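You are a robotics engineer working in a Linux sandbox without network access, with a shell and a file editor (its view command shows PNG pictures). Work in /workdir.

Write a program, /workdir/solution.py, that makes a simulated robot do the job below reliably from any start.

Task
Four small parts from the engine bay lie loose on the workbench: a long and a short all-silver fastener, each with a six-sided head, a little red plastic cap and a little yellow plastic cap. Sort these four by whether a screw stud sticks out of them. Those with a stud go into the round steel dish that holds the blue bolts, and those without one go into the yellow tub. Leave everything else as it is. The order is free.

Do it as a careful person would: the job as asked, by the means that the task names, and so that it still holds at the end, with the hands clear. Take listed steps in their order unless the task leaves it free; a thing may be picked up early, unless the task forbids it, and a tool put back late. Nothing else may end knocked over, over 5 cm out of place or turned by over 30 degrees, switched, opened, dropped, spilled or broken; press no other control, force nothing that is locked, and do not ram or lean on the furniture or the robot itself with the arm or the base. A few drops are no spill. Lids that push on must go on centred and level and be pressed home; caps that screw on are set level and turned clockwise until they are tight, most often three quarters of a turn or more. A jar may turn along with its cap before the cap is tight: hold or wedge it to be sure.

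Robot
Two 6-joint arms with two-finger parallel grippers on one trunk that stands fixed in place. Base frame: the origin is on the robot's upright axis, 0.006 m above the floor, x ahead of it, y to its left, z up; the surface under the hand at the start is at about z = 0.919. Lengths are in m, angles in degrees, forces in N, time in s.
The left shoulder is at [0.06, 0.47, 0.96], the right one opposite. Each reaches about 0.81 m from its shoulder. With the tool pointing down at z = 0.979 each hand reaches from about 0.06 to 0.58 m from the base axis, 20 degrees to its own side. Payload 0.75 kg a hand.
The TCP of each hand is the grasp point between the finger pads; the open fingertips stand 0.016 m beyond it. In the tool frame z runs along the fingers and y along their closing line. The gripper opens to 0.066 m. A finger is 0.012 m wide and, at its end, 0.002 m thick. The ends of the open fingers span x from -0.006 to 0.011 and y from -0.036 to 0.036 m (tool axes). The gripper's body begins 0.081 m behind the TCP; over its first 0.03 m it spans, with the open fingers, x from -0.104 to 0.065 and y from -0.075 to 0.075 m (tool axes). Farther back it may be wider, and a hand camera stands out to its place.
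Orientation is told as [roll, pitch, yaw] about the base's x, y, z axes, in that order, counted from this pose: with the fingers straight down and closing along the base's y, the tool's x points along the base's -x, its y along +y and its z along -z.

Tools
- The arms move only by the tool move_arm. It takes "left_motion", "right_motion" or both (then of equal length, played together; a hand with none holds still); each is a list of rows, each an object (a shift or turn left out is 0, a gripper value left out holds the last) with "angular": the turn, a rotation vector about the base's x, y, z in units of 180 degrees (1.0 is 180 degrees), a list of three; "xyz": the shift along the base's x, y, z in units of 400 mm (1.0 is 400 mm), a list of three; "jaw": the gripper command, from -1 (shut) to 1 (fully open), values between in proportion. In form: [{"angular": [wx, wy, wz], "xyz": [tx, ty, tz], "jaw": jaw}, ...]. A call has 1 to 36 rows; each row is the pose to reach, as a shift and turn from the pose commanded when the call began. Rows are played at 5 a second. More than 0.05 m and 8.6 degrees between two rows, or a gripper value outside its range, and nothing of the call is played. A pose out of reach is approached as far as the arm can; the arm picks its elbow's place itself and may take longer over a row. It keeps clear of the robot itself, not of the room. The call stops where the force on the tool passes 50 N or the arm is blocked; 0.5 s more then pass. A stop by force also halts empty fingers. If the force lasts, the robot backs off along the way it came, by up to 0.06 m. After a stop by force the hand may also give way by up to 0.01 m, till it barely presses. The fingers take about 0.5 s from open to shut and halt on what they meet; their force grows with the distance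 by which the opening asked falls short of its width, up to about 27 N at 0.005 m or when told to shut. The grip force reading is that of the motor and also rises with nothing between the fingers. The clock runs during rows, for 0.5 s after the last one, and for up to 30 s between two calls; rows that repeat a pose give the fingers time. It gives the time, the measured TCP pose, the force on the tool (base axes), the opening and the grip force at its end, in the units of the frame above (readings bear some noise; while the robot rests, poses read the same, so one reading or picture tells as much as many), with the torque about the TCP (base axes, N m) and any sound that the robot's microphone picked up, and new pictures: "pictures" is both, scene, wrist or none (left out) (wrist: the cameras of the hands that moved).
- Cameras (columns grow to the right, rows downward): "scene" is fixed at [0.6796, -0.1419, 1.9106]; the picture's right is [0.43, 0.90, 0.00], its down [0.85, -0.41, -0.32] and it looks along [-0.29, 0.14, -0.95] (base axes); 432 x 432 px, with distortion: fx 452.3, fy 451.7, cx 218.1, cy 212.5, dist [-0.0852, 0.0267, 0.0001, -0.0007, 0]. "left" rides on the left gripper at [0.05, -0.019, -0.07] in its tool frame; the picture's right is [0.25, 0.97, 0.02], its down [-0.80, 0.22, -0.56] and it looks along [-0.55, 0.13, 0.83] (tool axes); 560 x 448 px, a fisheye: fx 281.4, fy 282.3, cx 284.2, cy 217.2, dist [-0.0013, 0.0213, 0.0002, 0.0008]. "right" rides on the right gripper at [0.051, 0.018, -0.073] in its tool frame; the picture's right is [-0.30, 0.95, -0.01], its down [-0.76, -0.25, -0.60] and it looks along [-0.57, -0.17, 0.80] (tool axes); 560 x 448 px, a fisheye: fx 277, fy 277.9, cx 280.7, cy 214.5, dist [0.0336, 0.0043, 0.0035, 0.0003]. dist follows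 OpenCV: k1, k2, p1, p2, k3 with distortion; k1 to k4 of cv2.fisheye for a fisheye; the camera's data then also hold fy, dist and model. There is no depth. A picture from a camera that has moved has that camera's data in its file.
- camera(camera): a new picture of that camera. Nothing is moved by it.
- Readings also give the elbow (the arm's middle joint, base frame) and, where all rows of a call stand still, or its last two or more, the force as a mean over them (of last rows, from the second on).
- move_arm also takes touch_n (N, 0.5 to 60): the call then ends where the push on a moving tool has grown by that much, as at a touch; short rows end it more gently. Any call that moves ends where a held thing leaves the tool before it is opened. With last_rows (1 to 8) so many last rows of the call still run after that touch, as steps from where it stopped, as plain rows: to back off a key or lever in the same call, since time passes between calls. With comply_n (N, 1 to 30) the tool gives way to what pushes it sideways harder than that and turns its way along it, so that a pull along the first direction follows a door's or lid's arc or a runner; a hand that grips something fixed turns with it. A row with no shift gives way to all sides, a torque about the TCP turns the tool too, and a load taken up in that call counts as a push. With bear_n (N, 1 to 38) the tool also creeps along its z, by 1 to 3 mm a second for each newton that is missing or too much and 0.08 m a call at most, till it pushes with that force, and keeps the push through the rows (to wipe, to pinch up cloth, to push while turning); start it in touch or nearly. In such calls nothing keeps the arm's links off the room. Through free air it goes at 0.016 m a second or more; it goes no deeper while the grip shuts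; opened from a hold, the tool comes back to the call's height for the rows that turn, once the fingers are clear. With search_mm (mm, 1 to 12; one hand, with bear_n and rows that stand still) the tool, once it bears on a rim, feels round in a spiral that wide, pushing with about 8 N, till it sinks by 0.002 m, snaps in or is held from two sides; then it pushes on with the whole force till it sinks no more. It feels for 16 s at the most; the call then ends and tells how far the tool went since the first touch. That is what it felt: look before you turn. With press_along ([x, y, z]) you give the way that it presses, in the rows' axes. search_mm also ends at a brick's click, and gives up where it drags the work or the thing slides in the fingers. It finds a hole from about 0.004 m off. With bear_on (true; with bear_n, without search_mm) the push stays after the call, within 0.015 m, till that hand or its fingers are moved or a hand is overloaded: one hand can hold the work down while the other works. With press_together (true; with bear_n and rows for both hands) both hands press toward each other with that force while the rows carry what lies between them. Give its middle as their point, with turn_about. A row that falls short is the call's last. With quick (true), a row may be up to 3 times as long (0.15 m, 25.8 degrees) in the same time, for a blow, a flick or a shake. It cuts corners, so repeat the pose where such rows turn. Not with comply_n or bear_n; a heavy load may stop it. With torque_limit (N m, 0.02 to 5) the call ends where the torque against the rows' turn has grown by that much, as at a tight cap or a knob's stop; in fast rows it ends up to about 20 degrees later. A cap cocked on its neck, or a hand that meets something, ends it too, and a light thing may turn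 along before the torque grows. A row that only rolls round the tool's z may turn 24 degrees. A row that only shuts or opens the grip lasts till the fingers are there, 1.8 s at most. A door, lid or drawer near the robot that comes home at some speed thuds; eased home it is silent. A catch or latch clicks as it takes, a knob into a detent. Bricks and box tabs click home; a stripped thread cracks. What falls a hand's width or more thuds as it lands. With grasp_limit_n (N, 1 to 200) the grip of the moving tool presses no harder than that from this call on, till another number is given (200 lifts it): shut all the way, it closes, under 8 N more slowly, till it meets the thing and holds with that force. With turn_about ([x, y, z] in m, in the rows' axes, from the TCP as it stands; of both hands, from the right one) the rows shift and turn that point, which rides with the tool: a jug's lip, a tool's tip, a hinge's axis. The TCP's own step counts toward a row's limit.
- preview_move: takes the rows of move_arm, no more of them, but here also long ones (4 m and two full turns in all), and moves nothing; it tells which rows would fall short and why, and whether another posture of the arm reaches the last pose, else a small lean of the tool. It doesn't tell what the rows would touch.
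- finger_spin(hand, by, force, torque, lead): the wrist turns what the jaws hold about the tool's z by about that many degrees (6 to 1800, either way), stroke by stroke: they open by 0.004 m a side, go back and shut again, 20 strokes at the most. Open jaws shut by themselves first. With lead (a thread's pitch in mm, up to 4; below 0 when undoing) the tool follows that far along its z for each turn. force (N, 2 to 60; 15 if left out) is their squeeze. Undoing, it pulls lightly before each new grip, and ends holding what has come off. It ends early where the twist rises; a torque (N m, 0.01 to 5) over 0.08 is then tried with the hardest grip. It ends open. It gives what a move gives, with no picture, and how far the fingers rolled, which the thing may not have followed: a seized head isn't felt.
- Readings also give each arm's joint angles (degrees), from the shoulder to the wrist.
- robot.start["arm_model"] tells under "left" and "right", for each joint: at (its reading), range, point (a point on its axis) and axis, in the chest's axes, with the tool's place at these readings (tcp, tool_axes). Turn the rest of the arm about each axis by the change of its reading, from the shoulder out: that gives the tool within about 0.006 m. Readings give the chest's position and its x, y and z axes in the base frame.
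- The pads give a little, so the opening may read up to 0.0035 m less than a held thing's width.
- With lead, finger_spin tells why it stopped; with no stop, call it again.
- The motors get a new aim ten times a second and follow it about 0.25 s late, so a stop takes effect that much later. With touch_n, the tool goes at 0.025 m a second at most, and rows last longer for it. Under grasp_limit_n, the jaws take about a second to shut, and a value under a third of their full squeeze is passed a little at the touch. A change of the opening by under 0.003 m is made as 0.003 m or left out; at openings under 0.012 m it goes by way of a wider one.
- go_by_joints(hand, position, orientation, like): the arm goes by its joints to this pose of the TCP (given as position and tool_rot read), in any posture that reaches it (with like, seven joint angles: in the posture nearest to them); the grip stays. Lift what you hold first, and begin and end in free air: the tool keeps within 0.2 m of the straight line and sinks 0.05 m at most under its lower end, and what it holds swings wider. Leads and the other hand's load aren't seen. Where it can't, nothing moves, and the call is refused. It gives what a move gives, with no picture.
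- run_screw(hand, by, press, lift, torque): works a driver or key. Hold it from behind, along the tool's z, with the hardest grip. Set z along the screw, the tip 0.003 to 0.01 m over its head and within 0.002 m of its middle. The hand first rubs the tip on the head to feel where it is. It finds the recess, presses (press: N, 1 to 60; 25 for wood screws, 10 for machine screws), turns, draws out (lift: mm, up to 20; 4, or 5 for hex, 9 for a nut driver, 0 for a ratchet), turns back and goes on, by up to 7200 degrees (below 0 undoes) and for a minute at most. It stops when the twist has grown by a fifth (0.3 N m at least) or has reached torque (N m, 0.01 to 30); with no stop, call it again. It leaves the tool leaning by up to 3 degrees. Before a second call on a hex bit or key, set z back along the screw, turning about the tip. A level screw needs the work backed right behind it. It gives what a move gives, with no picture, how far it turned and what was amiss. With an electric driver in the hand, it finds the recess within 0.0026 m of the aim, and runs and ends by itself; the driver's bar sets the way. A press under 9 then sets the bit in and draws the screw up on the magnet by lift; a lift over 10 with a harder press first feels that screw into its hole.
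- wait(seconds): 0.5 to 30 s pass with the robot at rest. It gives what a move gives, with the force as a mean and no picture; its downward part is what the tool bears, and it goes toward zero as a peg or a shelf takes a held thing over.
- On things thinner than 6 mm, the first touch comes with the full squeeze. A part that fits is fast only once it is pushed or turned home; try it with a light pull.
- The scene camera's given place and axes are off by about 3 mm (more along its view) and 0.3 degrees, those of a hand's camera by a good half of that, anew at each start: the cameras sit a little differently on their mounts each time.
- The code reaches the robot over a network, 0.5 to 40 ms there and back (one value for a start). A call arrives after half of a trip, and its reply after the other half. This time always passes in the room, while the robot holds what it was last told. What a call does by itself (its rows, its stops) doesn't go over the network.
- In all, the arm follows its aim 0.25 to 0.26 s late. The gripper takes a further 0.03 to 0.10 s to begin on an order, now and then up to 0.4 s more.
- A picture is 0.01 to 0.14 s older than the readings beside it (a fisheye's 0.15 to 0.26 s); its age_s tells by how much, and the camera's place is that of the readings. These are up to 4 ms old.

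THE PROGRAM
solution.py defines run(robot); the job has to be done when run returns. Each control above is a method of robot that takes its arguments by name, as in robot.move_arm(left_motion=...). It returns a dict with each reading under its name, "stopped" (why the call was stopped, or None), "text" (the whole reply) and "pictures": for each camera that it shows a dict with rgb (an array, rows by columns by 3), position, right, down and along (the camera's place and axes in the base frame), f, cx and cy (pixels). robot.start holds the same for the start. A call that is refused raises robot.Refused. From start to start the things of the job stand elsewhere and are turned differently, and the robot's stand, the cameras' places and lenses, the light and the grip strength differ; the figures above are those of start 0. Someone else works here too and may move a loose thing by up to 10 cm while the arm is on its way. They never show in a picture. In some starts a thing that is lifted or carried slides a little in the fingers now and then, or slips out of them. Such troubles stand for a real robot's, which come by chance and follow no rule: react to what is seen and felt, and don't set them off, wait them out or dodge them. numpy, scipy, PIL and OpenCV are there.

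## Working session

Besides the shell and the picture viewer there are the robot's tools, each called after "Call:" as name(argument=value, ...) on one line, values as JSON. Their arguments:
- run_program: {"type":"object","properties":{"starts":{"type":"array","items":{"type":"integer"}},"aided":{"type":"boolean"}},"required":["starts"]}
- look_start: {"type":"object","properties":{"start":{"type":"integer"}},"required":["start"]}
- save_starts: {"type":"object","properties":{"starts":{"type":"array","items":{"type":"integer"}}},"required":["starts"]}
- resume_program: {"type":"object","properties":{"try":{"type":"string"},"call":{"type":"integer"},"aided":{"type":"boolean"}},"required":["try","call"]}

Start 0 reads:
clock: 0.0
left_position: [0.26, 0.1306, 1.1644]
left_tool_rot: [0.5, 0.3, 0.0]
left_ft_force: [0.1, -0.8, 1.1]
left_moment: [0.1, 0.04, 0.0]
left_finger_gap: 0.066
left_grip_force: 0.1
left_joint angles: [59.5, 12.6, 0.0, 52.9, 0.0, 115.2, 59.5]
left_elbow: [0.123, 0.3641, 1.24]
right_position: [0.2745, -0.0953, 1.1642]
right_tool_rot: [-0.6, 0.3, 0.1]
right_ft_force: [0.2, -0.1, -0.4]
right_moment: [0.01, -0.01, 0.01]
right_finger_gap: 0.066
right_grip_force: 0.0
right_joint angles: [60.2, 24.1, 0.0, 34.9, 0.0, 121.7, 60.1]
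right_elbow: [0.1479, -0.3161, 1.209]
chest position: [-0.0, -0.0001, 0.9599]
chest axes: [[1.0, 0.0002, 0.0], [-0.0002, 1.0, 0.0], [0.0, 0.0, 1.0]]
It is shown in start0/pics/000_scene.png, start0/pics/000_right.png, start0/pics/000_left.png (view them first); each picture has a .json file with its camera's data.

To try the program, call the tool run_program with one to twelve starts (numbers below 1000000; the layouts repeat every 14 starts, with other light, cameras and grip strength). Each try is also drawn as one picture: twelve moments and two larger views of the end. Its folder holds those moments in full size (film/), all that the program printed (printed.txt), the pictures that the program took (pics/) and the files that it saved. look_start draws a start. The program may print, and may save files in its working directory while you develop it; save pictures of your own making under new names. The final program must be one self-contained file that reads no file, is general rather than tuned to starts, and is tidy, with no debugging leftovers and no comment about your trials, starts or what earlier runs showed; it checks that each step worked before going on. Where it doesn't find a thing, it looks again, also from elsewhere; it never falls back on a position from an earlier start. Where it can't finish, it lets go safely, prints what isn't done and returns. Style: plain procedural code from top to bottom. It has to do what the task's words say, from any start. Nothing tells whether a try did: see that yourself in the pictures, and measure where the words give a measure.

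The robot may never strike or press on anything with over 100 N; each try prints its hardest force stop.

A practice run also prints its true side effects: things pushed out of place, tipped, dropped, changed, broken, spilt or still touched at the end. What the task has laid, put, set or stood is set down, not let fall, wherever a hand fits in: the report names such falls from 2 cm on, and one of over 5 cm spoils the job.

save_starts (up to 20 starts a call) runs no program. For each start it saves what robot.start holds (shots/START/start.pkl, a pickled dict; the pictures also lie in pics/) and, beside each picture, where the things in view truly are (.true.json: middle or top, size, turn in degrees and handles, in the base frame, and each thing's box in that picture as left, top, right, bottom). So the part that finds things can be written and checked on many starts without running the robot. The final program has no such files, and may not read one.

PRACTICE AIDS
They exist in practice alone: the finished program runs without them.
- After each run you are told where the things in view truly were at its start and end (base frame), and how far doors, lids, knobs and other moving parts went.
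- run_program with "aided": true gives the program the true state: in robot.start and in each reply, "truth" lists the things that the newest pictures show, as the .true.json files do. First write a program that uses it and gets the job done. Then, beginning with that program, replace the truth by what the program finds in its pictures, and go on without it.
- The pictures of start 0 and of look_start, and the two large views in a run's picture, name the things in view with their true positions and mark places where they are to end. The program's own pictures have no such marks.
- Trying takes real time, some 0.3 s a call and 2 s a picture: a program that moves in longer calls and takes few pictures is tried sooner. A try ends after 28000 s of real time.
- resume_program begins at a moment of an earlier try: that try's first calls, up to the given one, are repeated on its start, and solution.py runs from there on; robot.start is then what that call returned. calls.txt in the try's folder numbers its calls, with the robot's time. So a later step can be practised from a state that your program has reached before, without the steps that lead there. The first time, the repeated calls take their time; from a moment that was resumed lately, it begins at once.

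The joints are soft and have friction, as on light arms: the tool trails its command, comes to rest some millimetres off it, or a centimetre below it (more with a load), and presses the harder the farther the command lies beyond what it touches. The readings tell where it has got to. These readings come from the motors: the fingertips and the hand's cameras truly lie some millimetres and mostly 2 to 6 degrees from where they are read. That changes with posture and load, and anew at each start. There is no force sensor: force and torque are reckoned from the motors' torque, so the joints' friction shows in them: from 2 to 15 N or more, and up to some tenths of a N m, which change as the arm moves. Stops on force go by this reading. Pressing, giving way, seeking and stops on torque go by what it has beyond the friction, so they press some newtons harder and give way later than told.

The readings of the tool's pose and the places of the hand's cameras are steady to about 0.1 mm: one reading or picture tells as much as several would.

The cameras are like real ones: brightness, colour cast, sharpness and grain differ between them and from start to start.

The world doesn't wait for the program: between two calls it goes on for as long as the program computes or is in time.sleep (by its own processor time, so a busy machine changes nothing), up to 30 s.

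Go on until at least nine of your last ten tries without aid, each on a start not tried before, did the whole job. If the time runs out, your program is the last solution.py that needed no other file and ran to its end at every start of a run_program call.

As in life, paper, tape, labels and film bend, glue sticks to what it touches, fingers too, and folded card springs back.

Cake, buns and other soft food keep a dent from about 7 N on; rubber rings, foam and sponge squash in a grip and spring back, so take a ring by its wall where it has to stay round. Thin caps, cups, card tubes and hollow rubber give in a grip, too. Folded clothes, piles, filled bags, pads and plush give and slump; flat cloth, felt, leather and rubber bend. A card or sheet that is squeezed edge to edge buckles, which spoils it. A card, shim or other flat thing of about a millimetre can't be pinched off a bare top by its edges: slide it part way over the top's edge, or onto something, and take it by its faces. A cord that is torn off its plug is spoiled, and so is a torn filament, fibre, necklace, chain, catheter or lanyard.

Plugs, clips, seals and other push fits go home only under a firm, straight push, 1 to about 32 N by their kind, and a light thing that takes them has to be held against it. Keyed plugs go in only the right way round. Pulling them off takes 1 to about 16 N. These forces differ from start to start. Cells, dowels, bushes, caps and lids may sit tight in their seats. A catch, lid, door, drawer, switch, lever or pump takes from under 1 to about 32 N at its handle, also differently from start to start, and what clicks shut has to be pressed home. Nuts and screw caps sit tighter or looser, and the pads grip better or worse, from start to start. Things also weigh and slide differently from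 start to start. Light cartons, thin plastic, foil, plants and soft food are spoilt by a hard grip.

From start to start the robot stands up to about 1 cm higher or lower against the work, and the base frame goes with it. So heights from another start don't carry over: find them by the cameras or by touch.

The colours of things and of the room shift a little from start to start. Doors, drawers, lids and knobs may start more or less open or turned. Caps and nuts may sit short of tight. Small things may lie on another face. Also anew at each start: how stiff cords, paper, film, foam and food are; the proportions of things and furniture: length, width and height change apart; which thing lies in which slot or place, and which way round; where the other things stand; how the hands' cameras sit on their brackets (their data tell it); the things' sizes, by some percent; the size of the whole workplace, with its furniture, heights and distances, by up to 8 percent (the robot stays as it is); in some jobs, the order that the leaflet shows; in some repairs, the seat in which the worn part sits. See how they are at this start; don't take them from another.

```bash
cd /workdir; ls -laR . | head -50; cat start0/pics/*.json; nproc; python3 -c "import cv2, numpy, scipy; print(cv2.__version__, numpy.__version__, scipy.__version__)"; pip list 2>/dev/null | head -60
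```

```text
.:
total 16
drwxr-xr-x  4 agent agent 4096 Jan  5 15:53 .
drwxr-xr-x 22 root  root  4096 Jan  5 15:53 ..
drwxr-xr-x  2 agent agent 4096 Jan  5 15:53 pics
drwxr-xr-x  3 agent agent 4096 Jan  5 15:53 start0

./pics:
total 8
drwxr-xr-x 2 agent agent 4096 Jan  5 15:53 .
drwxr-xr-x 4 agent agent 4096 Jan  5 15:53 ..

./start0:
total 12
drwxr-xr-x 3 agent agent 4096 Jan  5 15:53 .
drwxr-xr-x 4 agent agent 4096 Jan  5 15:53 ..
drwxr-xr-x 2 agent agent 4096 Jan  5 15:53 pics

./start0/pics:
total 1036
drwxr-xr-x 2 agent agent   4096 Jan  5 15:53 .
drwxr-xr-x 3 agent agent   4096 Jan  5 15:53 ..
-rw-r--r-- 1 agent agent    275 Jan  1  1970 000_left.json
-rw-r--r-- 1 agent agent 377680 Jan  1  1970 000_left.png
-rw-r--r-- 1 agent agent    274 Jan  1  1970 000_right.json
-rw-r--r-- 1 agent agent 329261 Jan  1  1970 000_right.png
-rw-r--r-- 1 agent agent    277 Jan  1  1970 000_scene.json
-rw-r--r-- 1 agent agent 325883 Jan  1  1970 000_scene.png
{"position": [0.2092, 0.1113, 1.2358], "right": [-0.2495, 0.9683, -0.0064], "down": [0.8036, 0.2107, 0.5566], "along": [0.5404, 0.1337, -0.8308], "f": 281.4, "cx": 284.2, "cy": 217.2, "fy": 282.3, "dist": [-0.0013, 0.0213, 0.0002, 0.0008], "model": "fisheye", "age_s": 0.239}{"position": [0.2236, -0.0766, 1.2371], "right": [0.3016, 0.9534, 0.0027], "down": [0.7643, -0.2435, 0.5971], "along": [0.5699, -0.178, -0.8022], "f": 277.0, "cx": 280.7, "cy": 214.5, "fy": 277.9, "dist": [0.0336, 0.0043, 0.0035, 0.0003], "model": "fisheye", "age_s": 0.189}{"position": [0.6796, -0.1419, 1.9106], "right": [0.4325, 0.9017, 0.0], "down": [0.8537, -0.4095, -0.3219], "along": [-0.2902, 0.1392, -0.9468], "f": 452.3, "cx": 218.1, "cy": 212.5, "fy": 451.7, "dist": [-0.0852, 0.0267, 0.0001, -0.0007, 0], "model": "radial", "age_s": 0.045}2
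4.12.0 2.3.5 1.16.1
```

View /workdir/start0/pics/000_scene.png

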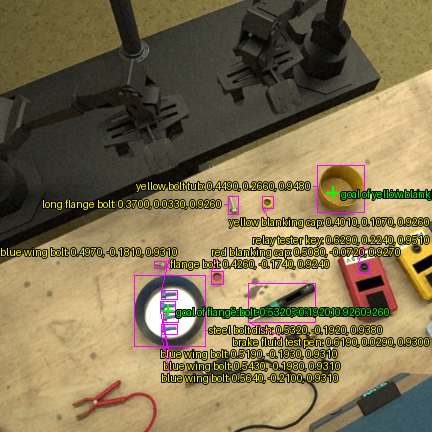

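View /workdir/start0/pics/000_right.png

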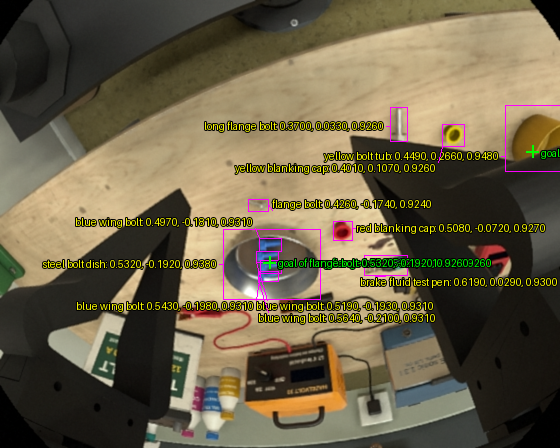

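View /workdir/start0/pics/000_left.png

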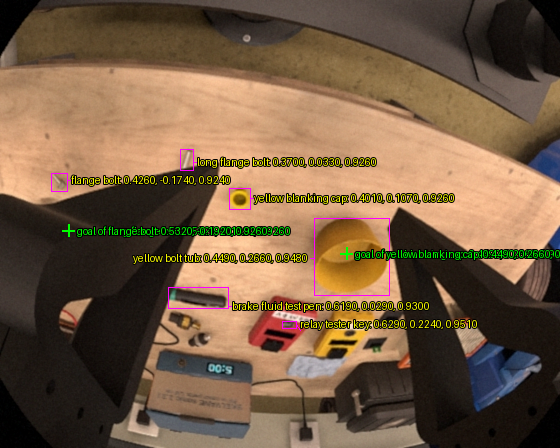

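Call:
save_starts(starts=[0,1,2,3,4,5,6,7,8,9,10,11,12,13,14,15,16,17,18,19])

```text
shots/0: start.pkl, pics/000_scene.true.json, pics/000_right.true.json, pics/000_left.true.json
shots/1: start.pkl, pics/000_scene.true.json, pics/000_right.true.json, pics/000_left.true.json
shots/2: start.pkl, pics/000_scene.true.json, pics/000_right.true.json, pics/000_left.true.json
shots/3: start.pkl, pics/000_scene.true.json, pics/000_right.true.json, pics/000_left.true.json
shots/4: start.pkl, pics/000_scene.true.json, pics/000_right.true.json, pics/000_left.true.json
shots/5: start.pkl, pics/000_scene.true.json, pics/000_right.true.json, pics/000_left.true.json
shots/6: start.pkl, pics/000_scene.true.json, pics/000_right.true.json, pics/000_left.true.json
shots/7: start.pkl, pics/000_scene.true.json, pics/000_right.true.json, pics/000_left.true.json
shots/8: start.pkl, pics/000_scene.true.json, pics/000_right.true.json, pics/000_left.true.json
shots/9: start.pkl, pics/000_scene.true.json, pics/000_right.true.json, pics/000_left.true.json
shots/10: start.pkl, pics/000_scene.true.json, pics/000_right.true.json, pics/000_left.true.json
shots/11: start.pkl, pics/000_scene.true.json, pics/000_right.true.json, pics/000_left.true.json
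shots/12: start.pkl, pics/000_scene.true.json, pics/000_right.true.json, pics/000_left.true.json
shots/13: start.pkl, pics/000_scene.true.json, pics/000_right.true.json, pics/000_left.true.json
shots/14: start.pkl, pics/000_scene.true.json, pics/000_right.true.json, pics/000_left.true.json
shots/15: start.pkl, pics/000_scene.true.json, pics/000_right.true.json, pics/000_left.true.json
shots/16: start.pkl, pics/000_scene.true.json, pics/000_right.true.json, pics/000_left.true.json
shots/17: start.pkl, pics/000_scene.true.json, pics/000_right.true.json, pics/000_left.true.json
shots/18: start.pkl, pics/000_scene.true.json, pics/000_right.true.json, pics/000_left.true.json
shots/19: start.pkl, pics/000_scene.true.json, pics/000_right.true.json, pics/000_left.true.json
```

```bash
cd /workdir; ls shots/0 shots/0/pics; cat shots/0/pics/000_scene.true.json; python3 -c "
import pickle
d=pickle.load(open('shots/0/start.pkl','rb'))
for k,v in d.items():
    if k=='pictures':
        for c,p in v.items(): print(c,{a:(b if a!='rgb' else b.shape) for a,b in p.items()})
    else: print(k,':',v)
"; python3 -m pip list 2>/dev/null; python3 -c "import torch" ; which gcc g++ cc; free -g
```

```text
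shots/0:
pics
start.pkl

shots/0/pics:
000_left.json
000_left.png
000_left.true.json
000_right.json
000_right.png
000_right.true.json
000_scene.json
000_scene.png
000_scene.true.json
{"time_s": 0.0, "things": [{"name": "long flange bolt", "centre": [0.37, 0.033, 0.926], "size": [0.04, 0.019, 0.019], "yaw": 169.0, "tilt": 9, "foot_top_z": [0.913, 0.939], "box": [228, 196, 238, 214]}, {"name": "steel bolt dish", "centre": [0.532, -0.192, 0.938], "size": [0.149, 0.146, 0.038], "yaw": 70.0, "tilt": 0, "foot_top_z": [0.919, 0.957], "box": [134, 275, 205, 346]}, {"name": "flange bolt", "centre": [0.426, -0.174, 0.924], "size": [0.025, 0.014, 0.014], "yaw": -126.0, "tilt": 12, "foot_top_z": [0.915, 0.934], "box": [154, 261, 166, 268]}, {"name": "red blanking cap", "centre": [0.508, -0.072, 0.927], "size": [0.028, 0.027, 0.017], "yaw": 155.0, "tilt": 0, "foot_top_z": [0.919, 0.936], "box": [211, 271, 223, 284]}, {"name": "yellow bolt tub", "centre": [0.449, 0.266, 0.948], "size": [0.101, 0.098, 0.059], "yaw": -120.0, "tilt": 0, "foot_top_z": [0.919, 0.978], "box": [317, 165, 364, 212]}, {"name": "yellow blanking cap", "centre": [0.401, 0.107, 0.926], "size": [0.026, 0.025, 0.015], "yaw": 99.0, "tilt": 0, "foot_top_z": [0.919, 0.934], "box": [262, 196, 273, 208]}, {"name": "blue wing bolt", "centre": [0.497, -0.181, 0.931], "size": [0.031, 0.019, 0.019], "yaw": 70.0, "tilt": 13, "foot_top_z": [0.918, 0.943], "box": [161, 290, 177, 299]}, {"name": "blue wing bolt", "centre": [0.519, -0.193, 0.931], "size": [0.031, 0.019, 0.019], "yaw": 70.0, "tilt": 13, "foot_top_z": [0.918, 0.943], "box": [160, 301, 175, 311]}, {"name": "blue wing bolt", "centre": [0.543, -0.198, 0.931], "size": [0.031, 0.019, 0.019], "yaw": 70.0, "tilt": 13, "foot_top_z": [0.918, 0.943], "box": [163, 312, 178, 322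]}, {"name": "blue wing bolt", "centre": [0.564, -0.21, 0.931], "size": [0.031, 0.019, 0.019], "yaw": 70.0, "tilt": 13, "foot_top_z": [0.918, 0.943], "box": [161, 324, 177, 334]}, {"name": "relay tester key", "centre": [0.629, 0.224, 0.951], "handles": [[0.629, 0.224, 0.953]], "moves": "slides", "axis": [0.0, 0.0, -1.0], "now": -0.0, "shut_open": [0.0, 0.002], "box": [358, 262, 369, 273]}, {"name": "brake fluid test pen", "centre": [0.619, 0.029, 0.93], "size": [0.161, 0.021, 0.022], "yaw": -89.0, "tilt": 0, "foot_top_z": [0.919, 0.94], "box": [248, 283, 315, 322]}]}stopped : None
text : clock: 0.0
left_position: [0.26, 0.1306, 1.1644]
left_tool_rot: [0.5, 0.3, 0.0]
left_ft_force: [0.1, -0.8, 1.1]
left_moment: [0.1, 0.04, 0.0]
left_finger_gap: 0.066
left_grip_force: 0.1
left_joint angles: [59.5, 12.6, 0.0, 52.9, 0.0, 115.2, 59.5]
left_elbow: [0.123, 0.3641, 1.24]
right_position: [0.2745, -0.0953, 1.1642]
right_tool_rot: [-0.6, 0.3, 0.1]
right_ft_force: [0.2, -0.1, -0.4]
right_moment: [0.01, -0.01, 0.01]
right_finger_gap: 0.066
right_grip_force: 0.0
right_joint angles: [60.2, 24.1, 0.0, 34.9, 0.0, 121.7, 60.1]
right_elbow: [0.1479, -0.3161, 1.209]
chest position: [-0.0, -0.0001, 0.9599]
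chest axes: [[1.0, 0.0002, 0.0], [-0.0002, 1.0, 0.0], [0.0, 0.0, 1.0]]
clock : 0.0
left_position : [0.26, 0.1306, 1.1644]
left_tool_rot : [0.5, 0.3, 0.0]
left_ft_force : [0.1, -0.8, 1.1]
left_moment : [0.1, 0.04, 0.0]
left_finger_gap : 0.066
left_grip_force : 0.1
left_joint angles : [59.5, 12.6, 0.0, 52.9, 0.0, 115.2, 59.5]
left_elbow : [0.123, 0.3641, 1.24]
right_position : [0.2745, -0.0953, 1.1642]
right_tool_rot : [-0.6, 0.3, 0.1]
right_ft_force : [0.2, -0.1, -0.4]
right_moment : [0.01, -0.01, 0.01]
right_finger_gap : 0.066
right_grip_force : 0.0
right_joint angles : [60.2, 24.1, 0.0, 34.9, 0.0, 121.7, 60.1]
right_elbow : [0.1479, -0.3161, 1.209]
chest position : [-0.0, -0.0001, 0.9599]
chest axes : [[1.0, 0.0002, 0.0], [-0.0002, 1.0, 0.0], [0.0, 0.0, 1.0]]
scene {'position': array([ 0.6796, -0.1419,  1.9106]), 'right': array([0.4325, 0.9017, 0.    ]), 'down': array([ 0.8537, -0.4095, -0.3219]), 'along': array([-0.2902,  0.1392, -0.9468]), 'f': 452.3, 'cx': 218.1, 'cy': 212.5, 'fy': 451.7, 'dist': array([-0.0852,  0.0267,  0.0001, -0.0007,  0.    ]), 'model': 'radial', 'age_s': 0.045, 'rgb': (432, 432, 3)}
right {'position': array([ 0.2236, -0.0766,  1.2371]), 'right': array([0.3016, 0.9534, 0.0027]), 'down': array([ 0.7643, -0.2435,  0.5971]), 'along': array([ 0.5699, -0.178 , -0.8022]), 'f': 277.0, 'cx': 280.7, 'cy': 214.5, 'fy': 277.9, 'dist': array([0.0336, 0.0043, 0.0035, 0.0003]), 'model': 'fisheye', 'age_s': 0.189, 'rgb': (448, 560, 3)}
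left {'position': array([0.2092, 0.1113, 1.2358]), 'right': array([-0.2495,  0.9683, -0.0064]), 'down': array([0.8036, 0.2107, 0.5566]), 'along': array([ 0.5404,  0.1337, -0.8308]), 'f': 281.4, 'cx': 284.2, 'cy': 217.2, 'fy': 282.3, 'dist': array([-0.0013,  0.0213,  0.0002,  0.0008]), 'model': 'fisheye', 'age_s': 0.239, 'rgb': (448, 560, 3)}
arm_model : {'left': {'at': [59.51, 12.56, 0.0, 52.92, 0.05, 115.17, 59.47], 'range': [[-175.0, 175.0], [-104.0, 70.0], [0.0, 0.0], [2.0, 178.0], [-175.0, 175.0], [-105.0, 126.0], [-175.0, 175.0]], 'point': [[0.06, 0.47, -0.0481], [0.06, 0.47, 0.0], [0.06, 0.47, 0.0], [0.1226, 0.3637, 0.2799], [0.2149, 0.2069, 0.3629], [0.2611, 0.1285, 0.4043], [0.2604, 0.1295, 0.2996]], 'axis': [[0.0, 0.0, -1.0], [0.8617, 0.5074, 0.0], [0.0, 0.0, 0.0], [0.8617, 0.5074, 0.0], [-0.4616, 0.784, -0.4149], [0.8619, 0.5071, -0.0008], [0.0064, -0.0094, 0.9999]], 'slides': [False, False, False, False, False, False, False], 'tcp': [0.2599, 0.1304, 0.2046], 'tool_axes': [[-1.0, 0.0003, 0.0056], [0.0004, 1.0, 0.0094], [-0.0056, 0.0094, -0.9999]]}, 'right': {'at': [60.22, 24.13, 0.0, 34.86, -0.01, 121.7, 60.1], 'range': [[-175.0, 175.0], [-104.0, 70.0], [0.0, 0.0], [2.0, 178.0], [-175.0, 175.0], [-105.0, 126.0], [-175.0, 175.0]], 'point': [[0.06, -0.47, -0.048], [0.06, -0.47, 0.0], [0.06, -0.47, 0.0], [0.1479, -0.3164, 0.2494], [0.2331, -0.1676, 0.3525], [0.2756, -0.0932, 0.404], [0.275, -0.0943, 0.2992]], 'axis': [[0.0, 0.0, 1.0], [-0.8679, 0.4967, 0.0], [0.0, 0.0, 0.0], [-0.8679, 0.4967, 0.0], [0.4257, 0.7439, 0.5151], [-0.8679, 0.4968, -0.0002], [-0.0059, -0.0106, -0.9999]], 'slides': [False, False, False, False, False, False, False], 'tcp': [0.2745, -0.0953, 0.2042], 'tool_axes': [[-1.0, -0.0011, 0.0051], [-0.0011, 0.9999, -0.0106], [-0.0051, -0.0106, -0.9999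]]}}
               total        used        free      shared  buff/cache   available
Mem:               3           0           3           0           0           3
Swap:              0           0           0Traceback (most recent call last):
  File "<string>", line 1, in <module>
    import torch
ModuleNotFoundError: No module named 'torch'
which: no gcc in (/usr/local/sbin:/usr/local/bin:/usr/sbin:/usr/bin:/sbin:/bin)
which: no g++ in (/usr/local/sbin:/usr/local/bin:/usr/sbin:/usr/bin:/sbin:/bin)
which: no cc in (/usr/local/sbin:/usr/local/bin:/usr/sbin:/usr/bin:/sbin:/bin)
```

```bash
cd /workdir; python3 -c "
import cv2,numpy as np
for k in range(0,20,6):
  ims=[cv2.resize(cv2.imread(f'shots/{i%20}/pics/000_scene.png'),None,fx=1.5,fy=1.5,interpolation=cv2.INTER_CUBIC) for i in range(k,k+6)]
  cv2.imwrite(f'/tmp/m{k}.png',np.vstack([np.hstack(ims[:3]),np.hstack(ims[3:])]))
"
```

```text
(no output)
```

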